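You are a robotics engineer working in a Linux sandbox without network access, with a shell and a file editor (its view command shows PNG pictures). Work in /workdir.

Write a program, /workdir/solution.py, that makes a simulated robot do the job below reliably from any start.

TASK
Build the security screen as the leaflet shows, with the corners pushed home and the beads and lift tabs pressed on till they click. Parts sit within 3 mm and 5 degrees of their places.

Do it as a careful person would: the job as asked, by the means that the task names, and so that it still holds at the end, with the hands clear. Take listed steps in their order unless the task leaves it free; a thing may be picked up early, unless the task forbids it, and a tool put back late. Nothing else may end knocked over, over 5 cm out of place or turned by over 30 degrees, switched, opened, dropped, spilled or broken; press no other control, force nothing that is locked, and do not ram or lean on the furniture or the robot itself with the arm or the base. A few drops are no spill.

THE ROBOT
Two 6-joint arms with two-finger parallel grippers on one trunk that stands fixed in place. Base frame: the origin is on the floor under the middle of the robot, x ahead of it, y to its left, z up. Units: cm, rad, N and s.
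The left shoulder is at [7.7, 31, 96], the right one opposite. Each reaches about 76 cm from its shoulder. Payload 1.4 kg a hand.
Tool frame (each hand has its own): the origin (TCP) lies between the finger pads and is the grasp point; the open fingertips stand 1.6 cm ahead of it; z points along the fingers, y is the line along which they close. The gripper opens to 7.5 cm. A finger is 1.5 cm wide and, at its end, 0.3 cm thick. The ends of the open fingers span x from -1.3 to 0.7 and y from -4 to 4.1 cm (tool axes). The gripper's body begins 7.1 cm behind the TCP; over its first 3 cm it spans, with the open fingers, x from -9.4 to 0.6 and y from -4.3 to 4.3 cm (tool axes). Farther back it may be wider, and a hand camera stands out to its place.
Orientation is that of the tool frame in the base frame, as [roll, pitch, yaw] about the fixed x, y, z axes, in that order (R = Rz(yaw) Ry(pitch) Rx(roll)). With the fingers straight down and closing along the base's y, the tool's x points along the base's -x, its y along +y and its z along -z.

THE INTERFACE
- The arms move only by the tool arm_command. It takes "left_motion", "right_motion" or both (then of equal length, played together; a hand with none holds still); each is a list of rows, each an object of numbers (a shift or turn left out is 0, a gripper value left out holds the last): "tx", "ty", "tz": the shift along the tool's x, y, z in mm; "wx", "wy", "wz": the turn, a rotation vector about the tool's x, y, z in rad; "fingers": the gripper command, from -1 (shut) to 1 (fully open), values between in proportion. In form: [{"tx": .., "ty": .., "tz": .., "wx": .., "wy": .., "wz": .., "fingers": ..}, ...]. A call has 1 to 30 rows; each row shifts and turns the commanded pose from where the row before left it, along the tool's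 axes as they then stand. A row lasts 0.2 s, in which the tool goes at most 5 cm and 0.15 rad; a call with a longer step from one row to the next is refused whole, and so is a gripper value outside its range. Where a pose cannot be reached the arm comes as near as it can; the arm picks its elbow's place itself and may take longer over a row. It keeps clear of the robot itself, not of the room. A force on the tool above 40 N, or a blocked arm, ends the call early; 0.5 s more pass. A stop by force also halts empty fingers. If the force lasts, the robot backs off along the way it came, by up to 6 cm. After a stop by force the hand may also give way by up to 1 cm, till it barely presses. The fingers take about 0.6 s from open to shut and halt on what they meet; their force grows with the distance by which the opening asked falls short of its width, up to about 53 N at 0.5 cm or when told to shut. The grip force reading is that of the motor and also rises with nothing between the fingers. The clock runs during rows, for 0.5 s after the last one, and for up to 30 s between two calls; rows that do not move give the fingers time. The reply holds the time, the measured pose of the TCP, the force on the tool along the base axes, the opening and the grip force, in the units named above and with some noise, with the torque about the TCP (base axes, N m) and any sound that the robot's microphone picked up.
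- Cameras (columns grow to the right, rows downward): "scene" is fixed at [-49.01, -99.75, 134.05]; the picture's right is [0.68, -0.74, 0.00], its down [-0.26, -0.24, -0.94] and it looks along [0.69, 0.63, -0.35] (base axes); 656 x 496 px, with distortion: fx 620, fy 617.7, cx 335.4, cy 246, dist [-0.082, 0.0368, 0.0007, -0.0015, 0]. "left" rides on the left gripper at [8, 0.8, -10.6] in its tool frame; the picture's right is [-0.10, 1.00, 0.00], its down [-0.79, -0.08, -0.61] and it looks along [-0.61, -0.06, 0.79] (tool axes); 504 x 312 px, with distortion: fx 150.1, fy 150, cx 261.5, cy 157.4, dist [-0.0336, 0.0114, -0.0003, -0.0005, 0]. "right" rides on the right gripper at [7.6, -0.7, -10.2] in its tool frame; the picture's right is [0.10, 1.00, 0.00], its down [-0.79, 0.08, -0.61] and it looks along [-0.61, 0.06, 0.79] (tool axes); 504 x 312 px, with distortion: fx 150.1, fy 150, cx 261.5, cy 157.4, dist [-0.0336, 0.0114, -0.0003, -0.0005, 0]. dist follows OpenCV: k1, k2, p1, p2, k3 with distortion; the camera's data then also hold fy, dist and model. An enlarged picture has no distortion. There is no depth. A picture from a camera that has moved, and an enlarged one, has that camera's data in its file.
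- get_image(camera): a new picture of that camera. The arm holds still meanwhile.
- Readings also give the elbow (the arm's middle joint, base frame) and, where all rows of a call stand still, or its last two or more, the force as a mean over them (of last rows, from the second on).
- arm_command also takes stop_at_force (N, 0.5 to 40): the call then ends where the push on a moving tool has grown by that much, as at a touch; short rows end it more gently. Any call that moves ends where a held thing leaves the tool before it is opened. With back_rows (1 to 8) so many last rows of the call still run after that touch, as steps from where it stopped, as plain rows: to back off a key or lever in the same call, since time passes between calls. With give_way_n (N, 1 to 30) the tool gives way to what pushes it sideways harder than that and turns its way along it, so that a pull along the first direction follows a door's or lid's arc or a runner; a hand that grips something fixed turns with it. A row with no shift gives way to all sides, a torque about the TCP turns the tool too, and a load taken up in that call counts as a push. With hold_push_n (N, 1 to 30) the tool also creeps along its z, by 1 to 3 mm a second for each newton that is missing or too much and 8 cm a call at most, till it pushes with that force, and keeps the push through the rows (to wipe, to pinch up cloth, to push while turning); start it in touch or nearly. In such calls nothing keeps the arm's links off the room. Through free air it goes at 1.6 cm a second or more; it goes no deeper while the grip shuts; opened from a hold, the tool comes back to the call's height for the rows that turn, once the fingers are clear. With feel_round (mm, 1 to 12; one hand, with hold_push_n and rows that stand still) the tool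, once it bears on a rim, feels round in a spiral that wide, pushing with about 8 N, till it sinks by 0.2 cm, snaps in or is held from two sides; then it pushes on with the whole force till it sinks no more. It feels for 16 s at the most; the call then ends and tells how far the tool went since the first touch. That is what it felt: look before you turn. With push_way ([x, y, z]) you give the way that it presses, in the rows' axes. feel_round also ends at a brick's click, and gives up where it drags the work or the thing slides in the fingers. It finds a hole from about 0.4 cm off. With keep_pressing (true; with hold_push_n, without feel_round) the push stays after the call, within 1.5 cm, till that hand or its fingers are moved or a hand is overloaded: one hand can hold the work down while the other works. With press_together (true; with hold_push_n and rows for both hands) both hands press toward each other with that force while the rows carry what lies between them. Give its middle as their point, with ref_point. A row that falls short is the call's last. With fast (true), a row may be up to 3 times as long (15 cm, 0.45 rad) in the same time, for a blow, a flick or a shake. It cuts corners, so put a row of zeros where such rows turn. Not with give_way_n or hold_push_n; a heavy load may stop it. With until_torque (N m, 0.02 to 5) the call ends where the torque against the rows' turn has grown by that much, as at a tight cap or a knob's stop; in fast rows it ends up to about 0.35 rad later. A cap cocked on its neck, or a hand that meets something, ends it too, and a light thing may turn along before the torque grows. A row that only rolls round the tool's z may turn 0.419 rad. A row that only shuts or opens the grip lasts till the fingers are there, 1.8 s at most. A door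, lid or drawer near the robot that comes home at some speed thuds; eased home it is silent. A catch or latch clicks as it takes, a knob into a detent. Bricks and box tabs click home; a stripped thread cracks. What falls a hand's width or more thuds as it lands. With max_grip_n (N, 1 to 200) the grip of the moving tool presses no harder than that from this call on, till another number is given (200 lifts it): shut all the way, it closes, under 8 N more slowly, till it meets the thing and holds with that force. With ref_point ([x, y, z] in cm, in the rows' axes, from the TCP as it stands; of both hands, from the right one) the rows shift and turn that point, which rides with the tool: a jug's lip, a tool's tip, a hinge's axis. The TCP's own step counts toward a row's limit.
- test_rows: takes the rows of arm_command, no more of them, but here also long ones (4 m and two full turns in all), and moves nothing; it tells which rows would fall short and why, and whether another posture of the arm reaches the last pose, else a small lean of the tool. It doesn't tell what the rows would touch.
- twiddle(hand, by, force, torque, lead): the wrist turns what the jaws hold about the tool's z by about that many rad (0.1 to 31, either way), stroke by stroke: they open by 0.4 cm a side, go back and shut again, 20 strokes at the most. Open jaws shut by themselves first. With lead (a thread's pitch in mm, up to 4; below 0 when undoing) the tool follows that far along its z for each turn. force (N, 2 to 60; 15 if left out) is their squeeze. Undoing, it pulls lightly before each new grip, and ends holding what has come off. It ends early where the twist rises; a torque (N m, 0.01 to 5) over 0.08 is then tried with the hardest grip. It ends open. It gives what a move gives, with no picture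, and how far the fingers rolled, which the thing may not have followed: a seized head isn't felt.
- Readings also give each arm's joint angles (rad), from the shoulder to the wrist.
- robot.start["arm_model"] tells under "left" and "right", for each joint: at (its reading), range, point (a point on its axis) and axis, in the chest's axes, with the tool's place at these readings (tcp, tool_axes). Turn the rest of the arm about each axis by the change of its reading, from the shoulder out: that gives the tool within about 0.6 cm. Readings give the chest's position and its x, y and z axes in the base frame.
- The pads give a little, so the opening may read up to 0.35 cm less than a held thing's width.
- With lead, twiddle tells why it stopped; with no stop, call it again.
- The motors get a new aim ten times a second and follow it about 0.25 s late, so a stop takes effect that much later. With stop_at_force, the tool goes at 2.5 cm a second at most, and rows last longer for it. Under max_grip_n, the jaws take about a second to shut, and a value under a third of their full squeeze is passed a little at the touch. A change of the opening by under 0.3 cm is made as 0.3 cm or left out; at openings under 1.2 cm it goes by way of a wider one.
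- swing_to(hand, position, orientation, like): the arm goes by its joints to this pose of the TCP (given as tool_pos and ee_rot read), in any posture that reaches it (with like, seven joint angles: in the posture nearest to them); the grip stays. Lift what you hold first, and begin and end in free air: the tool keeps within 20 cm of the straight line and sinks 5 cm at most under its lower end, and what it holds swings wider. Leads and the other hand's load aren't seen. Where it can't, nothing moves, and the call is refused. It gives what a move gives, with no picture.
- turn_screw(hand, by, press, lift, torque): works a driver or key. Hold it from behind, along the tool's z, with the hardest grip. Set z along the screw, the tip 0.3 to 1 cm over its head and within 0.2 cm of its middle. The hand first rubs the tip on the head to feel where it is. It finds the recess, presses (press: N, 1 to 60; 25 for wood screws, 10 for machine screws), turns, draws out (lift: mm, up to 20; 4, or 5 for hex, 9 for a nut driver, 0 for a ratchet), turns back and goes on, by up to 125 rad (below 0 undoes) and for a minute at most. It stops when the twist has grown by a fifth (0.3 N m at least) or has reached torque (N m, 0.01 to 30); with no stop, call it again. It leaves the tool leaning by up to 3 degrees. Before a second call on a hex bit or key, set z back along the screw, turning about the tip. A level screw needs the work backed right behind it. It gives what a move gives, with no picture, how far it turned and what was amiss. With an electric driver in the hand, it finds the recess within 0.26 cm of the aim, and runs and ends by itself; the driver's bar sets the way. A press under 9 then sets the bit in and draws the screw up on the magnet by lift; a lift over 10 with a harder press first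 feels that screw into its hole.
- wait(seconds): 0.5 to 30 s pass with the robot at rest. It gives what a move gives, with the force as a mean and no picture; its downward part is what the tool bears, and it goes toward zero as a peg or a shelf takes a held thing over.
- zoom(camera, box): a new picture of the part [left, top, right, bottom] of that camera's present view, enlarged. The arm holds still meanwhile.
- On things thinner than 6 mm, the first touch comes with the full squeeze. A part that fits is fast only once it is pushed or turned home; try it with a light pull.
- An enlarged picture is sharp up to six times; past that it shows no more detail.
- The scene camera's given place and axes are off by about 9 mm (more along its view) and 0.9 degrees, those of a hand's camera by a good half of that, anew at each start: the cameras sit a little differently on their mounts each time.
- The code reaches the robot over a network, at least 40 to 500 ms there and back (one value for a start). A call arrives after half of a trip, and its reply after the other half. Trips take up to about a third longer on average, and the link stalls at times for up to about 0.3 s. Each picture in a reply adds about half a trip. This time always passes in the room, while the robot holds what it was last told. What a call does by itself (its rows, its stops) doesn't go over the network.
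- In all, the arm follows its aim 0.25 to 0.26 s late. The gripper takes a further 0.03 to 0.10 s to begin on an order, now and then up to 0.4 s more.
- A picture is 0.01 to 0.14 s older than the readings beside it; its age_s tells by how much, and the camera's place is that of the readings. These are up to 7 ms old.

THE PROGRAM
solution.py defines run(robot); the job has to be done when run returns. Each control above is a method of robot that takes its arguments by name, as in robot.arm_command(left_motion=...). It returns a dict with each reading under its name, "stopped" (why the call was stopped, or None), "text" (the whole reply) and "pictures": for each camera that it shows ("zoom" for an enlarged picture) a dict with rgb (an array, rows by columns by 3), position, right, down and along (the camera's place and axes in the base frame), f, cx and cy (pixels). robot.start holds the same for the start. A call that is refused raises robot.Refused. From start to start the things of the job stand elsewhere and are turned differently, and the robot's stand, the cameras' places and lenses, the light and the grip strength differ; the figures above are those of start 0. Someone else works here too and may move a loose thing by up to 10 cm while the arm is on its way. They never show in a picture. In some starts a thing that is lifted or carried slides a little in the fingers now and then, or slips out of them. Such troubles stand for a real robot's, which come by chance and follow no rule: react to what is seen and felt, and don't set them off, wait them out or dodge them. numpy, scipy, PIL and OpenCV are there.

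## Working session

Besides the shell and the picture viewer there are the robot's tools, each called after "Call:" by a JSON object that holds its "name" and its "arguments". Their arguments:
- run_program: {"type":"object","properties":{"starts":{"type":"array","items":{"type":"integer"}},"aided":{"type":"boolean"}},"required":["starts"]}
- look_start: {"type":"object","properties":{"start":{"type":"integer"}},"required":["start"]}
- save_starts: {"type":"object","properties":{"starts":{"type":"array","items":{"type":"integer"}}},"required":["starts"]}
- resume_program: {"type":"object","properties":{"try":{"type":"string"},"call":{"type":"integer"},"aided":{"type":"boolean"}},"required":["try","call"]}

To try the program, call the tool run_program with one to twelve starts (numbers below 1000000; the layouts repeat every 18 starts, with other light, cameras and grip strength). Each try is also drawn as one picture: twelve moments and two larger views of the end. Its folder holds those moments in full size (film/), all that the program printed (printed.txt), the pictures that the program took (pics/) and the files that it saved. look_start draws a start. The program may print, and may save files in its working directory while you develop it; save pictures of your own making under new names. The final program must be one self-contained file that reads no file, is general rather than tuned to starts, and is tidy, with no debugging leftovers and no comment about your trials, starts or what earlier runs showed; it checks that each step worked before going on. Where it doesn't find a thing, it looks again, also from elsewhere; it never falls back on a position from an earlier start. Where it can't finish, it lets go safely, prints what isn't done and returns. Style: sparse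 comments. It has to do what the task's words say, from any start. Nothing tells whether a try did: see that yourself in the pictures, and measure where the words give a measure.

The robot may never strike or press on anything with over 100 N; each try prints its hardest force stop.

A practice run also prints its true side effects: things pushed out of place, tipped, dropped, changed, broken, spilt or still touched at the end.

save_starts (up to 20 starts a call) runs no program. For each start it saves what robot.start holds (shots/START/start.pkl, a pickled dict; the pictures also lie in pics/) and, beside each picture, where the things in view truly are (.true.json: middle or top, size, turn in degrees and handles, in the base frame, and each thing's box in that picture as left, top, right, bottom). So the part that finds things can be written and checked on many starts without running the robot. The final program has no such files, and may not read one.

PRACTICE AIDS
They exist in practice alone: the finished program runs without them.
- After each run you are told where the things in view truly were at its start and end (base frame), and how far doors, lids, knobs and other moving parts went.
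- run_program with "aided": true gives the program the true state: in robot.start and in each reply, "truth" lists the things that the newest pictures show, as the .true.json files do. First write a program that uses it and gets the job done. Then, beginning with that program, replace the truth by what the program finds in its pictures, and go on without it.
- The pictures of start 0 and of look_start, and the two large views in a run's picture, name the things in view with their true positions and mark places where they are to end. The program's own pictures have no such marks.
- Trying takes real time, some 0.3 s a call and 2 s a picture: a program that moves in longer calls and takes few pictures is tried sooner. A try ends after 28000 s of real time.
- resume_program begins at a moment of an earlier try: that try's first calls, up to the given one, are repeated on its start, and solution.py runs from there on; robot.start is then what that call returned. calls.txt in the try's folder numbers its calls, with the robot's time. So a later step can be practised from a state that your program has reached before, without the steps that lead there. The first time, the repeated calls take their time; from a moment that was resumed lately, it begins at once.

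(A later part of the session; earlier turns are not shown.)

```bash
cd /workdir && cat src/l_mesh.py
```

```text
# ---------------------------------------------------------------- the mesh

MESH_LONG, MESH_WIDE, MESH_THICK = 11.85, 8.35, 0.2
SLOPES = np.arange(15, 56, 3) * DEG
FLIPS = [pose((0, 0, 0.1), rot(PI * axis)) @ pose((0, 0, -0.1)) for axis in np.vstack([np.zeros(3), np.eye(3)])]
BITE, CRADLE = 2.2, 5.0
WIGGLES = np.vstack([np.zeros(3), np.eye(3), -np.eye(3)]) * (0.33, 0.33, 0.033)
FINGER_GIVE = 0.45
# The far edge's way in: short of its seat, aside, height, roll, and how closely that is kept.
ENTRY = [(0.8, 0.4, 3, 0.08, 0.3), (0.7, 0.4, 1.9, 0.08, 0.1), (0.7, 0.4, 0.5, 0.08, 0.15),
         (0.6, -0.35, 0.5, 0.08, 0.3), (0.5, -0.35, 0.4, 0, 0.3), (0.4, 0, 0.05, 0, 0.3)]


def sloping(screen, slope, short=0.0, height=0.0):
    """The mesh with its left edge over its seat and its right edge raised."""
    return screen @ pose((short - MESH_LONG, 0, LEDGE + height), rot((0, -slope, 0))) @ pose((MESH_LONG, 0, 0))


def at_edge(y, side, slant, pitch=0.0, width=MESH_THICK):
    """The tool's pose, in the mesh's axes, when the mesh's right edge lies across the lower pad."""
    inward = np.array([-np.cos(slant), np.sin(slant), 0])
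    R = rot((0, -pitch, 0)) @ np.c_[np.cross(side * UP, inward), side * UP, inward]
    return pose((MESH_LONG, y, 0), R) @ pose((0, side * width / 2, BITE + slant - TIP))


class MeshLayer(Builder):
    def lowering(self, mesh, y, side, slant, slope):
        """Poses in which the open hand lets the mesh's edge down to just above the rail, and its slope then."""
        hand, screen = self.world.right, self.screen("left rail")
        first = np.array([slope - 0.1, slant, 0.1, 0.4])
        for pitch, turned in itertools.product(np.arange(22, 45, 4) * DEG, np.minimum(slant, np.array([25, 12, 0]) * DEG)):
            low = np.arcsin((1.75 + (BITE + turned) * np.cos(turned) * np.sin(pitch)) / (2 * MESH_LONG))
            path = [sloping(screen, a, short) @ at_edge(y, side, b, c, CRADLE)
                    for a, b, c, short in np.linspace(first, (low, turned, pitch - low, -0.3), 14)]
            if self.clearance(hand, path + [shifted(path[-1], 4 * screen[:3, 0])], CRADLE, [mesh], partner=False).min() > 0.25:
                return path, low
        return None

    def landings(self, mesh, rel):
        """The slopes at which the right hand, at rel on the mesh, can set its far edge down, and their costs."""
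        hand = self.world.right
        poses = np.array([sloping(self.screen(), slope, 0.5, height) @ rel for slope in SLOPES for height in (0, 6)])
        free = self.clearance(hand, poses, CRADLE, [mesh], partner=False).reshape(-1, 2).min(1) > 1
        room = hand.joints(poses)[1].reshape(-1, 2).min(1)
        return list(zip(5 * SLOPES[free] + 0.3 / room[free], SLOPES[free]))

    def first_workable(self, mesh, plans):
        for cost, hold, slope in sorted(plans)[:80]:
            if self.lowering(mesh, *hold, slope):
                return cost, hold, slope
        return np.inf, None, None

    def holds(self, mesh, shifts):
        """The holds, with their costs, that the right hand can take on the mesh at those places along the slot."""
        hand, found = self.world.right, []
        for hold in itertools.product((-6.8, -4, -1), (-1, 1), np.arange(0, 81, 8) * DEG):
            rel = at_edge(*hold)
            poses = [raised(mesh.T @ pose(-shift * X_AXIS) @ rel, z) for shift in shifts for z in np.linspace(0, hold[0] + 13.3, 4)]
            if ((mesh.shape.gap(apply(rel, HAND_BALLS[:, :3])) - HAND_BALLS[:, 3]).min() > 0.8
                    and self.clearance(hand, poses, 3.0, [mesh], partner=False).min() > 0.1):
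                found.append((hold[2] - 0.1 * hold[0] + 0.1 / hand.joints(poses)[1].min(), hold))
        return found

    def grip_mesh(self, mesh, hold):
        hand = self.world.right
        self.travel(hand, raised(mesh.T @ at_edge(*hold), hold[0] + 13.3), 3.0)
        self.world.doubt([mesh], 0.25, 0.02, lying=False)
        self.inspect(hand, [mesh], around((mesh.T @ at_edge(*hold))[:3, 3], 5))
        T = mesh.T @ at_edge(*hold)
        hand.line(raised(T, hold[0] + 12.8))
        hand.line(T, 1.0)
        if hand.settle(T, 0.08, 4) > 0.4:
            hand.line(raised(T, hold[0] + 13.3))
            raise Failed("the fingers met something at the mesh")
        self.close_on(hand, mesh, MESH_THICK)

    def take_mesh(self, mesh):
        """Lifts the mesh out by its near edge; one that stands too near is first moved along its slot."""
        world, hand = self.world, self.world.right
        outward = unit((mesh.middle - hand.chain.base) * [1, 1, 0])
        world.place(mesh, min((mesh.T @ flip for flip in FLIPS), key=lambda T: T[2, 1] + T[:3, 0] @ outward))

        def plan(shift):
            return self.first_workable(mesh, [(own + cost, hold, slope) for own, hold in self.holds(mesh, [shift])
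                                              for cost, slope in self.landings(mesh, at_edge(*hold))])

        spare = 5.8 - apply(inv(mesh.T), world.named("stand")[0].middle)[0]
        cost, hold, slope = plan(0)
        if plan(spare)[0] + 1 < cost and (holds := self.holds(mesh, [0, spare])):
            goal = mesh.T @ pose(-spare * X_AXIS)
            self.grip_mesh(mesh, min(holds, key=lambda entry: entry[0] - 2 * entry[1][2])[1])
            T = goal @ inv(mesh.rel)
            for step in (raised(hand.T, 0.8), raised(T, 0.8), T):
                hand.line(step, 0.4)
            hand.set_width(3.0)
            hand.held = None
            world.place(mesh, mesh.T)
            hand.line(raised(hand.T, mesh.points[:, 2].max() + 4.5 - hand.T[2, 3]))
            cost, hold, slope = plan(0)
        if not hold:
            raise Failed("no grip brings the mesh into the frame")
        self.grip_mesh(mesh, hold)
        self.mesh_plan, self.mesh_home = (hold, slope), mesh.T
        hand.ramp(raised(hand.command, 6.5), 0.6)

    def aim_edge(self, mesh, low, short, aside, height, roll):
        """The tool's pose that has the mesh's far edge that far from its seat, and rolled up about its low end."""
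        hand, corner = self.world.right, np.array([-MESH_LONG, low * MESH_WIDE, 0])
        grip = pose(hand.T[:3, 3])
        axis = unit(apply(mesh.T, corner) - grip[:3, 3])
        twist = -axis * (mesh.T[2, 1] + low * roll) / np.cross(axis, mesh.T[:3, 1])[2]
        turns = np.array([grip @ pose(rotation=rot(share * twist)) @ inv(grip) for share in (1, 0.7, 0.35, 0)])
        rolled = turns[0] @ mesh.T
        x, y, z = apply(rolled, corner)
        edge = flat(x, y, np.arctan2(-rolled[0, 1], rolled[1, 1]), z)
        poses = self.screen("left rail") @ pose(corner + (short, -low * aside, LEDGE + height)) @ inv(edge) @ turns @ hand.T
        free = self.clearance(hand, poses, CRADLE, [mesh], partner=False)
        return poses[np.argmax(np.minimum(hand.joints(poses)[1], 0.08) + (free > 0.5))]

    def set_edge(self, mesh, slope):
        """Dips one far corner into the frame, leans it on the rail beside it, and levels the edge on to the flange."""
        world, hand = self.world, self.world.right
        self.travel(hand, sloping(self.screen("left rail"), slope, 0.6, 6) @ inv(mesh.rel))
        self.vantage(world.left, np.vstack([self.outline(CORNERS[::2]), raised(mesh.T, -3)[:3, 3] + around(0, 12)]),
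                     face=unit(UP - self.screen()[:3, 0]))
        world.doubt([mesh], 0.3, 0.1, lying=False)
        self.watch_mesh(mesh, [mesh])
        low = -np.sign(mesh.T[2, 1])
        for short, aside, height, roll, within in ENTRY:
            T = self.aim_edge(mesh, low, short, aside, height, roll)
            hand.glide(T, 0.5)
            hand.settle(T, within, 3, apply(mesh.rel, (-MESH_LONG, low * MESH_WIDE, 0)))
            if height > HEIGHT:
                self.watch_mesh(mesh, [mesh] * (height > 2))

    def lay_mesh(self):
        """Sets the far edge on the flanges, lets the near edge down on one finger, and draws that finger out."""
        world, hand, helper = self.world, self.world.right, self.world.left
        if "mesh" in self.parts:
            return
        mesh = world.named("mesh")[0]
        if not hand.held:
            self.take_mesh(mesh)
        hold, slope = self.mesh_plan
        self.set_edge(mesh, slope)
        slope = self.first_workable(mesh, [(abs(s - np.arcsin(mesh.T[2, 0])), hold, s) for s in SLOPES])[2]
        if not slope:
            raise Failed("the hand has no room to let the mesh down")
        self.hold_down(apply(self.parts["left rail"].T, (0, -0.2, HEIGHT)), 4)
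        path, low = self.lowering(mesh, *hold, slope)
        slip = between(sloping(self.screen("left rail"), slope, 0.4) @ at_edge(*hold), hand.T)
        with suppress(Failed):
            for width in (1.5, 3, CRADLE):
                hand.send([hand.command], width)
            world.place(mesh, sloping(self.screen("left rail"), low))
            hand.follow([nudged(T, slip * share) for T, share in zip(path, np.linspace(0.9, 0, len(path)))], 0.8)
            helper.line(raised(helper.T))
            self.true_up(mesh)
        self.hold_down(apply(self.screen("left rail"), (1.8 - MESH_LONG, 0, 1.2)), 2.5)
        hand.held, self.parts["mesh"], mesh.shape = None, mesh, SHAPES["laid mesh"]
        world.place(mesh, self.seat_of("mesh"))
        hand.ramp(shifted(hand.command, 4 * self.screen()[:3, 0]), 0.3)
        helper.line(raised(helper.T))
        hand.line(raised(hand.T, 4))
        self.park(hand)

    def hold_down(self, point, force):
        with suppress(Failed):
            self.touch(self.world.left, point)
            self.world.left.bear_down(force, 1.2)

    def true_up(self, mesh):
        """Moves the finger that carries the mesh's near edge until that edge is over its seat."""
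        world, hand = self.world, self.world.right
        self.vantage(world.left, self.outline(CORNERS))
        world.doubt([mesh], 0.4, 0.03)
        self.unsettle(0.2, 0.015)
        for _ in range(2):
            self.watch_mesh(mesh)
            miss = self.mesh_miss(mesh).diagonal().clip(-1, 1)
            miss[0] *= miss[0] < -0.3
            if abs(miss).max() < 0.1:
                break
            hand.settle(shifted(hand.T, self.screen()[:3, :2] @ miss), 0.05, 3)
            world.doubt([mesh], norm(miss), norm(miss) / 20)

    def mesh_miss(self, mesh):
        """How far the middles of the mesh's left and right edge are from their seats, in the screen's axes."""
        return np.array([(x, 0) - apply(inv(self.screen(rail)) @ mesh.T, (x, 0, 0))[:2]
                         for x, rail in ((-MESH_LONG, "left rail"), (MESH_LONG, "right rail"))])

    def watch_mesh(self, mesh, checked=()):
        self.world.doubt([mesh], 0.08, 0.015, lying=False)
        self.unsettle(0.04, 0.004)
        self.inspect(self.world.left, checked, np.vstack([mesh.points, self.outline(CORNERS)]))

    def covered(self, rail, place):
        """How wide a strip of the rail's white top the mesh dims at that place along it."""
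        world, hand = self.world, self.world.left
        spots = grid((-0.7, 0.71, 0.05), (-0.8, 0.99, 0.03), HEIGHT) + place * X_AXIS
        local = apply(inv(hand.camera) @ rail.T, spots)
        if not world.pictures[0].shows(world.pictures[0].pixels(local)).all() or (
                trace(hand.camera, local / local[:, 2:], world.screens(hand), 0.2)[1] >= 0).any():
            self.vantage(hand, around(apply(rail.T, (0.7 * place, 3, 0)), 7))
            world.look(hand)
        picture = world.shoot(hand, apply(rail.T, spots))
        light = picture.sample(picture.pixels(apply(inv(hand.camera) @ rail.T, spots))).reshape(29, -1, 3).mean((0, 2))
        white = max(light.max(), 0.85 * np.percentile(picture.rgb.mean(2), 98))
        return 0.03 * (light < 0.6 * white).sum()

    def overhang(self):
        """The shift and turn that take the mesh off the rails on which the camera sees it lie."""
        self.view_frame(0.5)
        rows, wanted = [], []
        for corner, side in JOINTS:
            rail = self.parts[side]
            place = 0.7 * apply(inv(rail.T), self.parts[corner].T[:3, 3])[0]
            overlap = self.covered(rail, place)
            rows.append([*rail.T[:2, 1], place])
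            wanted.append((overlap + 0.1) * (overlap > 0.05))
        return 2 * np.linalg.lstsq(np.array(rows), np.array(wanted), rcond=None)[0]

    def on_flanges(self):
        return apply(self.world.left.T, TIP * UP)[2] < TOP + LEDGE + MESH_THICK + 0.3

    def rub_in(self, moves):
        """Draws the mesh along under the fingertips, to one place after the other, until it drops in."""
        hand, tips = self.world.left, pose(TIP * UP)
        start = hand.T @ tips
        for x, y, turn in moves:
            for _ in range(8):
                miss = between(hand.T @ tips, nudged(start, np.array([x, y, 0, 0, 0, turn]))) * [1, 1, 0, 0, 0, 1]
                if self.on_flanges() or norm(miss * [1, 1, 1, 1, 1, 6]) < 0.09:
                    break
                hand.ramp(nudged(hand.command, 0.9 * miss), 0.25)

    def seat_mesh(self):
        """Feels whether the mesh lies down on the flanges, and draws it off the rails until it does."""
        hand = self.world.left
        for _ in range(7):
            if self.done("mesh"):
                return
            move = self.overhang()
            self.touch(hand, apply(self.screen(), (0, 0, HEIGHT + 0.3)), 6.0)
            hand.bear_down(2.0, 2.0)
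            if self.on_flanges():
                self.fasten("mesh")
            self.rub_in(move * (1 + FINGER_GIVE / max(norm(move), 0.15)) + WIGGLES[:1 if norm(move) > 0.5 else None])
            hand.press(hand.T, -0.5 * UP)
            hand.line(raised(hand.T))
        raise Failed("the mesh does not drop into the frame")

    def touch(self, hand, point, width=0.3):
        """Brings the fingertips down to just above a point; gives the pose in which they rest on it."""
        headings, ignore = yaw_of(self.screen()) + np.arange(4) * PI / 2, [*self.parts.values(), *self.world.named("mesh")]
        poses = np.array([tips_at(point, facing(heading, tilt), point[2] - TOP) for heading in headings for tilt in TILTS[2:8]])
        free = np.minimum(*[self.clearance(hand, raised(poses, z), width, ignore) for z in (0, 2.5)])
        cost = 0.12 / hand.joints(poses)[1].clip(0.01) + 30 * (1 + poses[:, 2, 2]) - 0.2 * poses[:, :3, 0] @ hand.T[:3, 0]
        if free.max() < 0.05:
            raise Failed("the fingertips don't reach the place to press")
        T = poses[np.argmin(np.where(free >= 0.05, cost, np.inf))]
        self.travel(hand, raised(T, 2.5), width, alone=True)
        self.world.look(hand)
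        hand.line(raised(T, 0.4), 0.8)
        hand.settle(raised(T, 0.15), 0.08, 3)
        return T
```

```bash
cd /workdir && cat src/i_handle.py src/e_hand.py
```

```text
# ---------------------------------------------------------------- taking things up and laying them down

def around(point, radius=4.0):
    return np.asarray(point) + radius * np.array([(1, 0, 0), (-1, 0, 0), (0, 1, 0), (0, -1, 0)])


def raised(T, height=HOVER):
    T = np.array(T)
    T[..., 2, 3] += height
    return T


class Handler(Planner):
    def __init__(self, world):
        super().__init__(world)
        self.parts = {}

    @property
    def bench(self):
        """Axes at the fence's middle: x away from the robot, y along the fence."""
        fence = self.world.named("fence")[0].T
        return fence @ flat(0, 0, PI / 2 * np.sign(fence[0, 1]))

    def on_table(self, points, margin=0):
        return (abs(apply(inv(self.bench), points)[..., :2] - (14, 0)) - margin < (24, 59)).all(-1)

    def footprint(self, body, T=None):
        return self.load_dots(body, body.T if T is None else T)[:, :2]

    def in_the_way(self, dots, margin, ignore=()):
        """The groups that lie within that margin of those places on the table."""
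        tree = cKDTree(dots[:, :2])
        return [b for b in self.world.bodies if b.parent is None and b not in ignore
                and tree.query(self.footprint(b))[0].min() < margin]

    def fitting(self, body, grips):
        """The grips in which only the pads touch the body's group."""
        group, keep = body.group, []
        for grip in grips:
            dots = np.vstack([HAND_BALLS, finger_dots(grip.width + 0.3)])
            if gap_to(carry((body.T @ grip.rel)[None], dots), group, 0.5)[0] > 0.1:
                keep.append(grip)
        return keep

    def usable(self, hand, grips, T, ignore):
        """The grips that the hand can have, and rise from, with their body at T."""
        keep = []
        for opening in {grip.opening for grip in grips}:
            alike = [grip for grip in grips if grip.opening == opening]
            poses = T @ np.array([grip.rel for grip in alike])
            gaps = [self.clearance(hand, raised(poses, z), opening, ignore, partner=False) for z in (0, HOVER)]
            keep += [grip for grip, low, high in zip(alike, *gaps) if low > CLEAR and high > 0.6]
        return keep

    def effort(self, hand, grips, poses):
        """For each pose of the body and each grip, its cost, which grows towards the joints' limits."""
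        q, room = hand.joints(np.reshape(poses, (-1, 1, 4, 4)) @ np.array([grip.rel for grip in grips]))
        room = np.minimum(room, q[..., 2] - hand.chain.low[2] - 0.22)
        return np.where(room > 0.04, 0.12 / np.maximum(room, 0.04), np.inf) + [grip.cost / 2 for grip in grips]

    def best_way(self, body, hand, grips, goals, ignore=()):
        """The cost, grip and goal with which the hand best brings the body to one of the goals."""
        group = body.group
        grips = self.usable(hand, grips, body.T, group + list(ignore))
        ways = [(np.inf, None, None)]
        for goal in goals:
            for grip in self.usable(hand, grips, goal, group + list(ignore)):
                ways.append((self.effort(hand, [grip], [body.T, goal]).sum(), grip, goal))
        return min(ways, key=lambda way: way[0])

    def free_places(self, body, upright=None, keep_off=None, count=1500):
        """Poses in which the body would lie clear of all else, and what each costs."""
        base = body.T if upright is None else upright
        dots = self.footprint(body, base)
        centre = dots.mean(0)
        spots = apply(self.bench, self.random.uniform((-9, -50, 0), (28, 58, 0), (count, 3)))
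        turns = self.random.uniform(-PI, PI, count) * self.random.choice([0.2, 1], count)
        moves = np.array([flat(x, y, turn) @ pose((*-centre, 0)) for (x, y, _), turn in zip(spots, turns)])
        dots = dots[np.unique(np.floor(dots / 1.2), axis=0, return_index=True)[1]]
        placed = carry(moves, np.c_[dots, np.full(len(dots), TOP)])
        fine = self.on_table(placed).all(1)
        cost = 0.02 * norm(spots[:, :2] - centre)
        for other in self.world.bodies:
            if other.parent is None and other is not body:
                gap = cKDTree(self.footprint(other)).query(placed[..., :2], distance_upper_bound=12)[0].min(1)
                fine &= gap > (7 if other.name in ("mesh", "leaflet") else 2.6)
                cost += 3 / (gap + 0.1) ** 2
        if keep_off is not None:
            fine &= cKDTree(keep_off[:, :2]).query(placed[..., :2])[0].min(1) > 3.8
        cost += 6 * (cKDTree(self.reserved[:, :2]).query(placed[..., :2])[0].min(1) < 3.8)
        return (moves @ base)[fine], cost[fine]

    def relay(self, body, wanted, keep_off=None):
        """Lays the body somewhere free, if possible where one of the wanted (hand, grips) can take it."""
        poses, cost = self.free_places(body, keep_off=keep_off)
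        group, grips = body.group, self.fitting(body, all_grips(body))
        onward = np.min([self.effort(hand, some, poses).min(1) for hand, some in wanted], axis=0)
        central = 12 + 0.3 * norm(apply(inv(self.bench), poses[:, :3, 3])[:, :2])
        choices = []
        for hand in self.world.hands:
            now = self.usable(hand, grips, body.T, group)
            if now:
                total = cost + np.minimum(onward, central)
                total += (self.effort(hand, now, poses) + self.effort(hand, now, body.T)).min(1)
                choices += [(total[i], i, hand, now) for i in np.argsort(total)[:25] if total[i] < np.inf]
        fallback = None
        for _, i, hand, now in sorted(choices, key=lambda choice: choice[0]):
            grip = self.best_way(body, hand, now, [poses[i]])[1]
            if grip and (onward[i] > central[i] or any(self.usable(h, some, poses[i], group) for h, some in wanted)):
                fallback = hand, grip, poses[i]
                break
            fallback = fallback or grip and (hand, grip, poses[i])
        if not fallback:
            return self.rake(body)
        hand, grip, goal = fallback
        self.pick(hand, body, grip)
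        self.put(hand, goal)

    def rake(self, body):
        """Hooks the fingertips behind a part that can't be gripped, and draws it towards the arm."""
        world, dots, choices = self.world, apply(body.T, body.shape.dots), []
        loose = [b for b in world.named(*LOOSE) if b not in self.parts.values()]
        for hand, turn, aside, (side, tilt) in itertools.product(world.hands, np.arange(-4, 5) * 0.35, (0, -3, 3, -7, 7), HOOKS):
            heading = np.arctan2(*(body.middle - hand.chain.base)[1::-1]) + turn
            axes = flat(*body.middle[:2], heading) @ pose(aside * Y_AXIS)
            local, stroke = apply(inv(axes), dots), -9 * axes[:3, 0]
            if abs(local[:, 1]).min() > 0.8:
                continue
            behind = local[abs(local[:, 1]) < 2, 0].max() + 0.9 + np.tan(tilt + 0.15)
            R, width = (facing(heading - side * PI / 2, 0, side * tilt), 0.3) if side else (facing(heading, tilt), 2.5)
            T = tips_at(apply(axes, behind * X_AXIS), R, 0.4)
            path = [shifted(T, share * stroke + z * UP) for share, z in ((0.25, 0), (0.5, 0), (0.75, 0), (1, 0), (1, HOVER))]
            if (self.clearance(hand, [T, raised(T)], width, partner=False).min() > CLEAR
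                    and self.clearance(hand, path, width, loose, partner=False).min() > CLEAR):
                swept = self.in_the_way(np.vstack([dots + share * stroke for share in np.linspace(0, 0.9, 6)]), 1.0)
                cost = self.effort(hand, [Grip(ORIGIN, 0, 0)], T).sum() + abs(turn) + 0.1 * abs(aside) + tilt
                cost += sum(1 if b in loose else 20 for b in swept) + self.random.uniform(0, 0.5)
                choices.append((cost, hand, T, width, stroke, swept))
        if choices:
            _, hand, T, width, stroke, swept = min(choices, key=lambda choice: choice[0])
            rel = inv(body.T) @ T
            self.travel(hand, raised(T), width)
            world.doubt([body], 0.25, 0.025)
            self.inspect(hand, [body], around(T[:3, 3], 5))
            T = body.T @ rel
            for goal in (raised(T, 2), T, shifted(T, stroke), shifted(T, 0.85 * stroke + HOVER * UP)):
                hand.line(goal, 0.7)
            for moved in [b for b in swept if b in loose]:
                moved.rel = shifted(moved.T, 0.7 * stroke)
                world.forget(moved)
        raise Failed("the %s could not be gripped where it lay" % body.name)

    def take(self, body, goals, grips=None, hands=None, ignore=()):
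        """Gets the body into a hand that can bring it to one of the goals, by way of the table if need be."""
        group = body.group
        grips = self.fitting(body, grips or all_grips(body))
        hands = hands or self.world.hands
        for _ in range(4):
            (_, grip, goal), hand = min(((self.best_way(body, h, grips, goals, ignore), h) for h in hands),
                                        key=lambda way: way[0][0])
            if grip:
                self.pick(hand, body, grip)
                return hand, goal
            wanted = [(h, self.usable(h, grips, goal, group + list(ignore))) for h in hands for goal in goals]
            wanted = [(h, some) for h, some in wanted if some]
            if not wanted:
                break
            self.relay(body, wanted, self.footprint(body, goals[0]))
        raise Failed("no grip brings the %s to its place" % body.name)

    def clear(self, dots, ignore=()):
        """Moves loose parts off those places."""
        for _ in range(10):
            loose = [b for b in self.in_the_way(dots, 2.6, ignore) if b.name not in FIXTURES + ("mesh",)]
            if not loose:
                return
            body = min(loose, key=lambda b: b.middle[0])
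            self.relay(body, [(self.world.left, self.fitting(body, all_grips(body)))], dots)
        raise Failed("the work place can't be cleared")

    def inspect(self, hand, bodies, *subjects, wide=True):
        """Looks, and makes sure that those bodies are where they are taken to be."""
        world, known, lost = self.world, [body.rel for body in bodies], []
        world.look(hand, *subjects, wide=wide)
        for body, before in zip(bodies, known):
            lying = body.name != "mesh" and (body.parent is None or body.points[:, 2].min() < TOP + 0.6)
            for spread in (0.3, 0.9, 0.3, 0):
                score, amount, _ = world.agreement(hand, world.pictures, [body])
                steady = norm(between(before, body.rel) * [1, 1, 1, 4, 4, 4]) < 0.25
                if amount < 2 or not spread or steady and score > 0.55:
                    break
                before = body.rel
                world.refit(hand, [body], spread, lying)
            built_in = "mesh" in self.parts and body in self.parts.values()
            if score < 0.35 and amount >= 2 and body.name in LOOSE and not built_in:
                lost.append(body)
        strays = world.strays(hand) if wide and world.bodies else []
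        for body in lost + [b for b in strays if b not in [*bodies, *self.parts.values()] and b.name in LOOSE]:
            world.forget(body)
        if lost:
            raise Failed("the %s is not where it was" % lost[0].name)

    def pick(self, hand, body, grip, lift=HOVER):
        self.travel(hand, raised(body.T @ grip.rel), grip.opening)
        self.world.doubt(body.group, 0.25, 0.025)
        self.inspect(hand, [body], around(apply(body.T @ grip.rel, (0, 0, 1)), 5))
        doubtful = self.world.agreement(hand, self.world.pictures, [body])[0] < 0.55
        try:
            if not self.descend(hand, body.T @ grip.rel):
                raise Failed("the fingers met something at the %s" % body.name)
            self.close_on(hand, body, grip.width)
        except Failed:
            if doubtful and body.name in LOOSE and body not in self.parts.values():
                self.world.forget(body)
            raise
        self.world.look(hand, around(apply(hand.T, (0, 0, 1)), 6), wide=False)
        if lift:
            hand.line(raised(hand.T, lift), 1.0)

    def descend(self, hand, T):
        """Brings the open fingers down to T; tells whether they got there."""
        hand.line(raised(T, 2))
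        hand.settle(raised(T, 2), 0.25, 2)
        hand.glide(raised(T, 0.05))
        return hand.settle(T, 0.1, 4) < 0.3 or hand.settle(T, 0.25, 3) < 0.35

    def close_on(self, hand, body, width):
        T = hand.T
        try:
            hand.set_width(0)
            gripped = -0.4 < hand.width - width < 0.2
        except Failed:
            hand.line(raised(T, 0.2), 0.4)
            gripped = False
        if not gripped:
            hand.set_width(width + 1.4)
            raise Failed("the fingers missed the %s" % body.name)
        self.world.hold(hand, body)
        hand.grip_width = hand.width

    def bring(self, hand, goal, height=HOVER, others=()):
        """Carries the held body to above that pose, and sees how it sits in the fingers there."""
        self.travel(hand, raised(goal @ inv(hand.held.rel), height))
        self.check_load(hand, height, others)

    def check_load(self, hand, height=HOVER, others=()):
        body = hand.held
        if abs(hand.width - hand.grip_width) > 0.3:
            raise Failed("the %s slipped from the fingers" % body.name)
        self.world.doubt(body.group, 0.08, 0.01, lying=False)
        self.inspect(hand, [body, *others], np.vstack([around(apply(hand.T, (0, 0, 1)) - z * UP, 6) for z in (0, height)]))

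    def lower(self, hand, goal, within=0.12):
        T = goal @ inv(hand.held.rel)
        hand.line(raised(T, 1.8))
        hand.glide(raised(T, 0.05))
        if hand.settle(T, within, 4) > 0.85:
            raise Failed("the %s met something on its way down" % hand.held.name)

    def release(self, hand, level=TOP, spare=1.4, others=()):
        body = hand.held
        hand.set_width(hand.width + spare)
        self.world.let_go(hand, level)
        hand.line(raised(hand.T), 1.2)
        self.inspect(hand, [body, *others], around(hand.T[:3, 3] - (HOVER + 1) * UP, 6))

    def put(self, hand, goal, slide=(0, 0, 0)):
        """Lays the held body down and slides it the last of the way."""
        start = shifted(goal, -np.array(slide))
        self.bring(hand, start)
        self.lower(hand, start)
        if any(slide):
            hand.line(goal @ inv(hand.held.rel), 0.3)
            hand.settle(goal @ inv(hand.held.rel), 0.08, 2)
        self.release(hand)

    def set_aside(self, hand):
        """Lowers the held body on to a free place until it is felt to rest."""
        body = hand.held
        if hand.T[2, 3] < TOP + 5:
            hand.line(raised(hand.T), 1.0)
        poses, cost = self.free_places(body, resting(body, body.T))
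        tools = poses[np.argsort(cost)] @ inv(body.rel)
        fine = np.minimum(*[self.clearance(hand, raised(tools, z), OPEN, partner=False) for z in (0.3, 5)]) > CLEAR
        if not fine.any():
            raise Failed("there is no place for the %s" % body.name)
        self.travel(hand, raised(tools[fine][0], 5))
        for height in np.arange(2.5, -1.1, -0.4):
            hand.line(raised(tools[fine][0], height), 0.8)
            if hand.push[2] < -3:
                break

# ---------------------------------------------------------------- one arm

TOP = 74.0
OPEN = 7.5
ROW_KEYS = ("tx", "ty", "tz", "wx", "wy", "wz")

# What separates an arm's readings from its true pose, and how large each part may be.
OFFSET, SAG, STRETCH, BASE, TOOL, MOUNT, SLACK = (slice(a, b) for a, b in (
    (0, 6), (6, 10), (10, 16), (16, 19), (19, 22), (22, 28), (28, 34)))
ARM_SPREAD = np.r_[0.007, 0.005, 0.007, 0.05, 0.03, 0.04, 0.0003, 0.0006, 0.0025, 0.005, [0.004] * 4, 0.01, 0.002,
                   [0.15] * 3, 0.25, 0.12, 0.35, 0.4, 0.4, 1.2, [0.006] * 3, [0.07] * 3, [0.0035] * 3]
MID_POSTURE = np.array([0, 0.8, 1.3, 1.0, 0, 0])
STIFFNESS = np.array([8000, 8000, 8000, 1000, 1000, 1000])  # N cm per rad
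FRICTION = np.array([0.15, 0.42, 0.33, 0.42, 0.27, 0.24]) * DEG  # how far a moving joint trails its command
SHORT_STEP = np.array([0.7, 0.9, 0.6, 0.5, 0.7, 0.6])  # the share of that which shows in short steps
FLEX = 0.07  # the links' unread bending, as a share of the joints' give


class Failed(Exception):
    pass


class Hand:
    def __init__(self, robot, side):
        self.robot, self.side = robot, side
        self.chain = Chain(robot.start["arm_model"][side], np.array(robot.start["chest position"]))
        self.out = np.sign(self.chain.base[1])
        self.error = np.zeros(len(ARM_SPREAD))
        self.error[SAG] = 0, 0, 0.0085, 0.015
        self.mount = np.eye(4)
        self.covers = [Body("cover", np.eye(4), FINGER_COVERS[s], self) for s in (-1, 1)]
        self.palm = Body("palm", np.eye(4), PALM, self)
        self.boom = Body("boom", np.eye(4), CAMERA_BOOM, self)
        self.held = self.slot = None
        self.bend, self.lead = np.zeros(6), np.zeros(6)
        self.clicked, self.swaying, self.out_of_step = False, False, True
        self.take_reading(robot.start)
        self.mount = inv(self.read) @ Picture(robot.start["pictures"][side]).given
        self.update()
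        self.command, self.looked_from = self.read, self.q

    def take_reading(self, reply):
        turn = Rotation.from_euler("xyz", reply[self.side + "_ee_rot"]).as_matrix()
        self.read = pose(reply[self.side + "_tool_pos"], turn)
        self.q = self.chain.from_reading(reply[self.side + "_joint angles"])
        self.width = reply[self.side + "_width"]
        for sign, cover in zip((-1, 1), self.covers):
            cover.rel = pose((0, sign * self.width / 2, 0))
        self.update()

    def joint_errors(self, q):
        points, axes, T = self.chain.frames(q)
        centres = np.vstack([(points[1:4] + points[2:5]) / 2, points[4] + 6 * T[:3, 2]])
        weights = np.array([0.144, 0.096, 0.046, 0.108])
        load = np.array([np.cross(UP, weights[min(j - 1, 3):] @ (centres[min(j - 1, 3):] - points[j])) @ axes[j]
                         for j in range(1, 5)])
        return self.error[OFFSET] + np.r_[0, self.error[SAG] * load, 0] + self.error[STRETCH] * (q - MID_POSTURE)

    def update(self):
        """Works out the true poses of tool and camera from the readings."""
        self.true_q = self.q + self.joint_errors(self.q) - self.bend
        T = nudged(self.chain.forward(self.true_q), between(self.chain.forward(self.q), self.read))
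        self.T = nudged(shifted(T, self.error[BASE]) @ pose(self.error[TOOL]), self.error[SLACK])
        self.camera = self.T @ self.mount @ nudged(np.eye(4), self.error[MOUNT])

    def sensitivity(self):
        """How tool and camera shift, and turn about the base frame's origin, with each of the arm's errors."""
        kept, T, camera = self.error, self.T, self.camera
        columns = []
        for step in np.eye(len(kept)) * 1e-6:
            self.error = kept + step
            self.update()
            columns.append(np.r_[between(ORIGIN, self.T @ inv(T)), between(ORIGIN, self.camera @ inv(camera))] / 1e-6)
        self.error = kept
        self.update()
        return np.split(np.array(columns).T, 2)

    def reading_for(self, T):
        T = shifted(nudged(T, -self.error[SLACK]) @ pose(-self.error[TOOL]), -self.error[BASE])
        q = self.chain.inverse(T)[0]
        return self.chain.forward(q - self.joint_errors(q - self.error[OFFSET]))

    def joints(self, T):
        """True joint angles for true poses, and the angle left to the nearest limit."""
        T = np.array(T)
        T[..., :3, 3] -= self.error[BASE]
        q, room = self.chain.inverse(T)
        motor = q - self.error[OFFSET]
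        return q, np.minimum(room + 0.03, np.minimum(motor - self.chain.low, self.chain.high - motor).min(-1))

    def rows(self, commands, width=None):
        rows = []
        for command in commands:
            step, self.command = inv(self.command) @ command, command
            rows.append(dict(zip(ROW_KEYS, map(float, np.r_[10 * step[:3, 3], rotvec(step)]))))
            if width is not None:
                rows[-1]["fingers"] = float(np.clip(2 * width / OPEN - 1, -1, 1))
        return rows

    def send(self, commands, width=None, **options):
        angles, room = self.chain.inverse(np.array([self.command, *commands]))
        if room[1:].min() < 0.01:
            angles = angles.clip(self.chain.low + 0.01, self.chain.high - 0.01)
            commands = self.paced([self.chain.forward(q) for q in angles[1:]], 4.8)
        for step in np.diff(angles, axis=0):
            self.lead = np.clip(self.lead + step, -FRICTION, FRICTION)
        self.swaying = norm(angles[-1] - angles[-2]) > 0.03
        for start in range(0, len(commands), 30):
            before, rows = self.command, self.rows(commands[start:start + 30], width)
            try:
                reply = self.robot.arm_command(**{self.side + "_motion": rows}, **options)
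            except self.robot.Refused:
                self.command = before
                raise Failed("a move of the %s arm was refused" % self.side)
            self.take_reading(reply)
            self.clicked |= "snap" in reply["text"] or "click" in reply["text"]
            if reply["stopped"] or self.side + " hand out of reach" in reply["text"]:
                self.command, self.bend, self.out_of_step = self.read, np.zeros(6), True
                self.update()
                raise Failed("the %s arm was stopped" % self.side)

    def calm(self):
        for _ in range(6):
            if self.swaying:
                before = self.read
                self.take_reading(self.robot.wait(seconds=0.5))
                self.swaying = norm(between(before, self.read) * [1, 1, 1, 15, 15, 15]) > 0.08

    def catch_up(self):
        """The commanded pose is never read out; it shows in where the tool hangs in free air."""
        self.calm()
        shown = self.chain.forward(self.chain.inverse(self.read)[0] + self.lead)
        self.command = nudged(self.command, between(self.command, shown) * (1 if self.out_of_step else 0.4))
        self.out_of_step = False

    def paced(self, targets, pace, turn=0.145):
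        commands = [self.command]
        for target in targets:
            last, step = commands[-1], between(commands[-1], target)
            count = int(max(norm(step[:3]) / pace, norm(step[3:]) / turn)) + 1
            commands += [nudged(last, step * k / count) for k in range(1, count + 1)]
        return commands[1:]

    def ramp(self, command, pace=1.5):
        self.send(self.paced([command], pace, 0.1))

    def follow(self, path, pace, width=None):
        self.send(self.paced([self.reading_for(T) for T in path], pace), width)

    def line(self, T, pace=1.5):
        self.bend = np.zeros(6)
        now, goal = self.chain.inverse(np.array([self.read, self.reading_for(T)]))[0]
        self.ramp(self.chain.forward(goal + np.clip(goal - now, -FRICTION, FRICTION)), pace)

    def step(self, command, pace=1.5):
        """Goes to that command, and past it by the slack of the joints that turn back."""
        now, goal = self.chain.inverse(np.array([self.command, command]))[0]
        slack = FRICTION * np.sign(goal - now) - self.lead
        self.ramp(self.chain.forward(goal + slack * np.minimum(2 * abs(goal - now) / FRICTION, SHORT_STEP)), pace)

    def glide(self, T, pace=0.8):
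        """Goes to T, keeping the lead that the command already has."""
        self.step(nudged(self.command, between(self.T, T)), pace)

    def settle(self, T, within=0.05, tries=5, at=(0, 0, 0), onward=()):
        """Leads the command past T until the joints' friction has let that point of the tool get there.
        From having gone too far in the onward directions it doesn't come back."""
        point = pose(at)
        for _ in range(tries):
            for way in onward:
                T = shifted(T, way * max(0, between(T, self.T)[:3] @ way - 0.03))
            miss = between(self.T @ point, T @ point)
            if norm(miss[:3]) < within and norm(miss[3:]) < max(within / 8, 0.006) or norm(self.push) > 5:
                break
            self.step(nudged(self.command @ point, np.clip(0.5 + norm(miss[:3]), 0.6, 0.85) * miss) @ inv(point))
        return norm(between(self.T @ point, T @ point)[:3])

    def bear_down(self, force, depth):
        """Lowers the tool until it rests on something with about that force, by that depth at most."""
        heights, free = [np.inf, self.T[2, 3]], np.clip(self.push[2], -1.5, -0.8)
        for _ in range(int(depth / 0.15) + 14):
            if self.push[2] < free - force and heights[-2] - heights[-1] < 0.07 or heights[-1] < heights[1] - depth:
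                break
            self.ramp(shifted(self.command, -0.15 * UP))
            heights.append(self.T[2, 3])

    def compliance(self, q):
        """How far each joint gives to a force at the fingertips."""
        points, axes, T = self.chain.frames(q)
        return np.cross(axes, apply(T, (0, 0, 1.1)) - points) / STIFFNESS[:, None]

    @property
    def push(self):
        """The force with which the fingertips press, told by how far the joints trail their command."""
        lag, give = self.chain.inverse(self.command)[0] - self.q, self.compliance(self.true_q)
        return np.linalg.solve(give.T @ give + 2e-6 * np.eye(3), give.T @ lag)

    def strength(self, T, way):
        """The force that can be asked along that way at T before a joint's command meets its limit."""
        q = self.chain.inverse(self.reading_for(T))[0]
        give = self.compliance(q) @ way
        return np.min(np.where(give > 0, self.chain.high - 0.04 - q, q - self.chain.low - 0.04) / (abs(give) + 1e-9))

    def press(self, T, force):
        """Winds the joints up so that the tool, resting at T, presses with that force and stays upright."""
        q = self.chain.inverse(self.reading_for(T))[0]
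        force = unit(force) * np.clip(self.strength(T, unit(force)), 0, norm(force))
        give = self.compliance(self.true_q) @ force
        start = self.chain.inverse(self.command)[0]
        count = int(norm((q + give - start) * [40, 40, 30, 20, 20, 10]) / 1.0) + 1
        self.bend = FLEX * give
        self.send([self.chain.forward(angles) for angles in np.linspace(start, q + give, count + 1)[1:]])

    def set_width(self, width, force=200):
        self.send([self.command], width, max_grip_n=force)
        for _ in range(4):
            before = self.width
            if abs(before - width) < 0.15:
                break
            self.send([self.command])
            if abs(before - self.width) < 0.05:
                break
```

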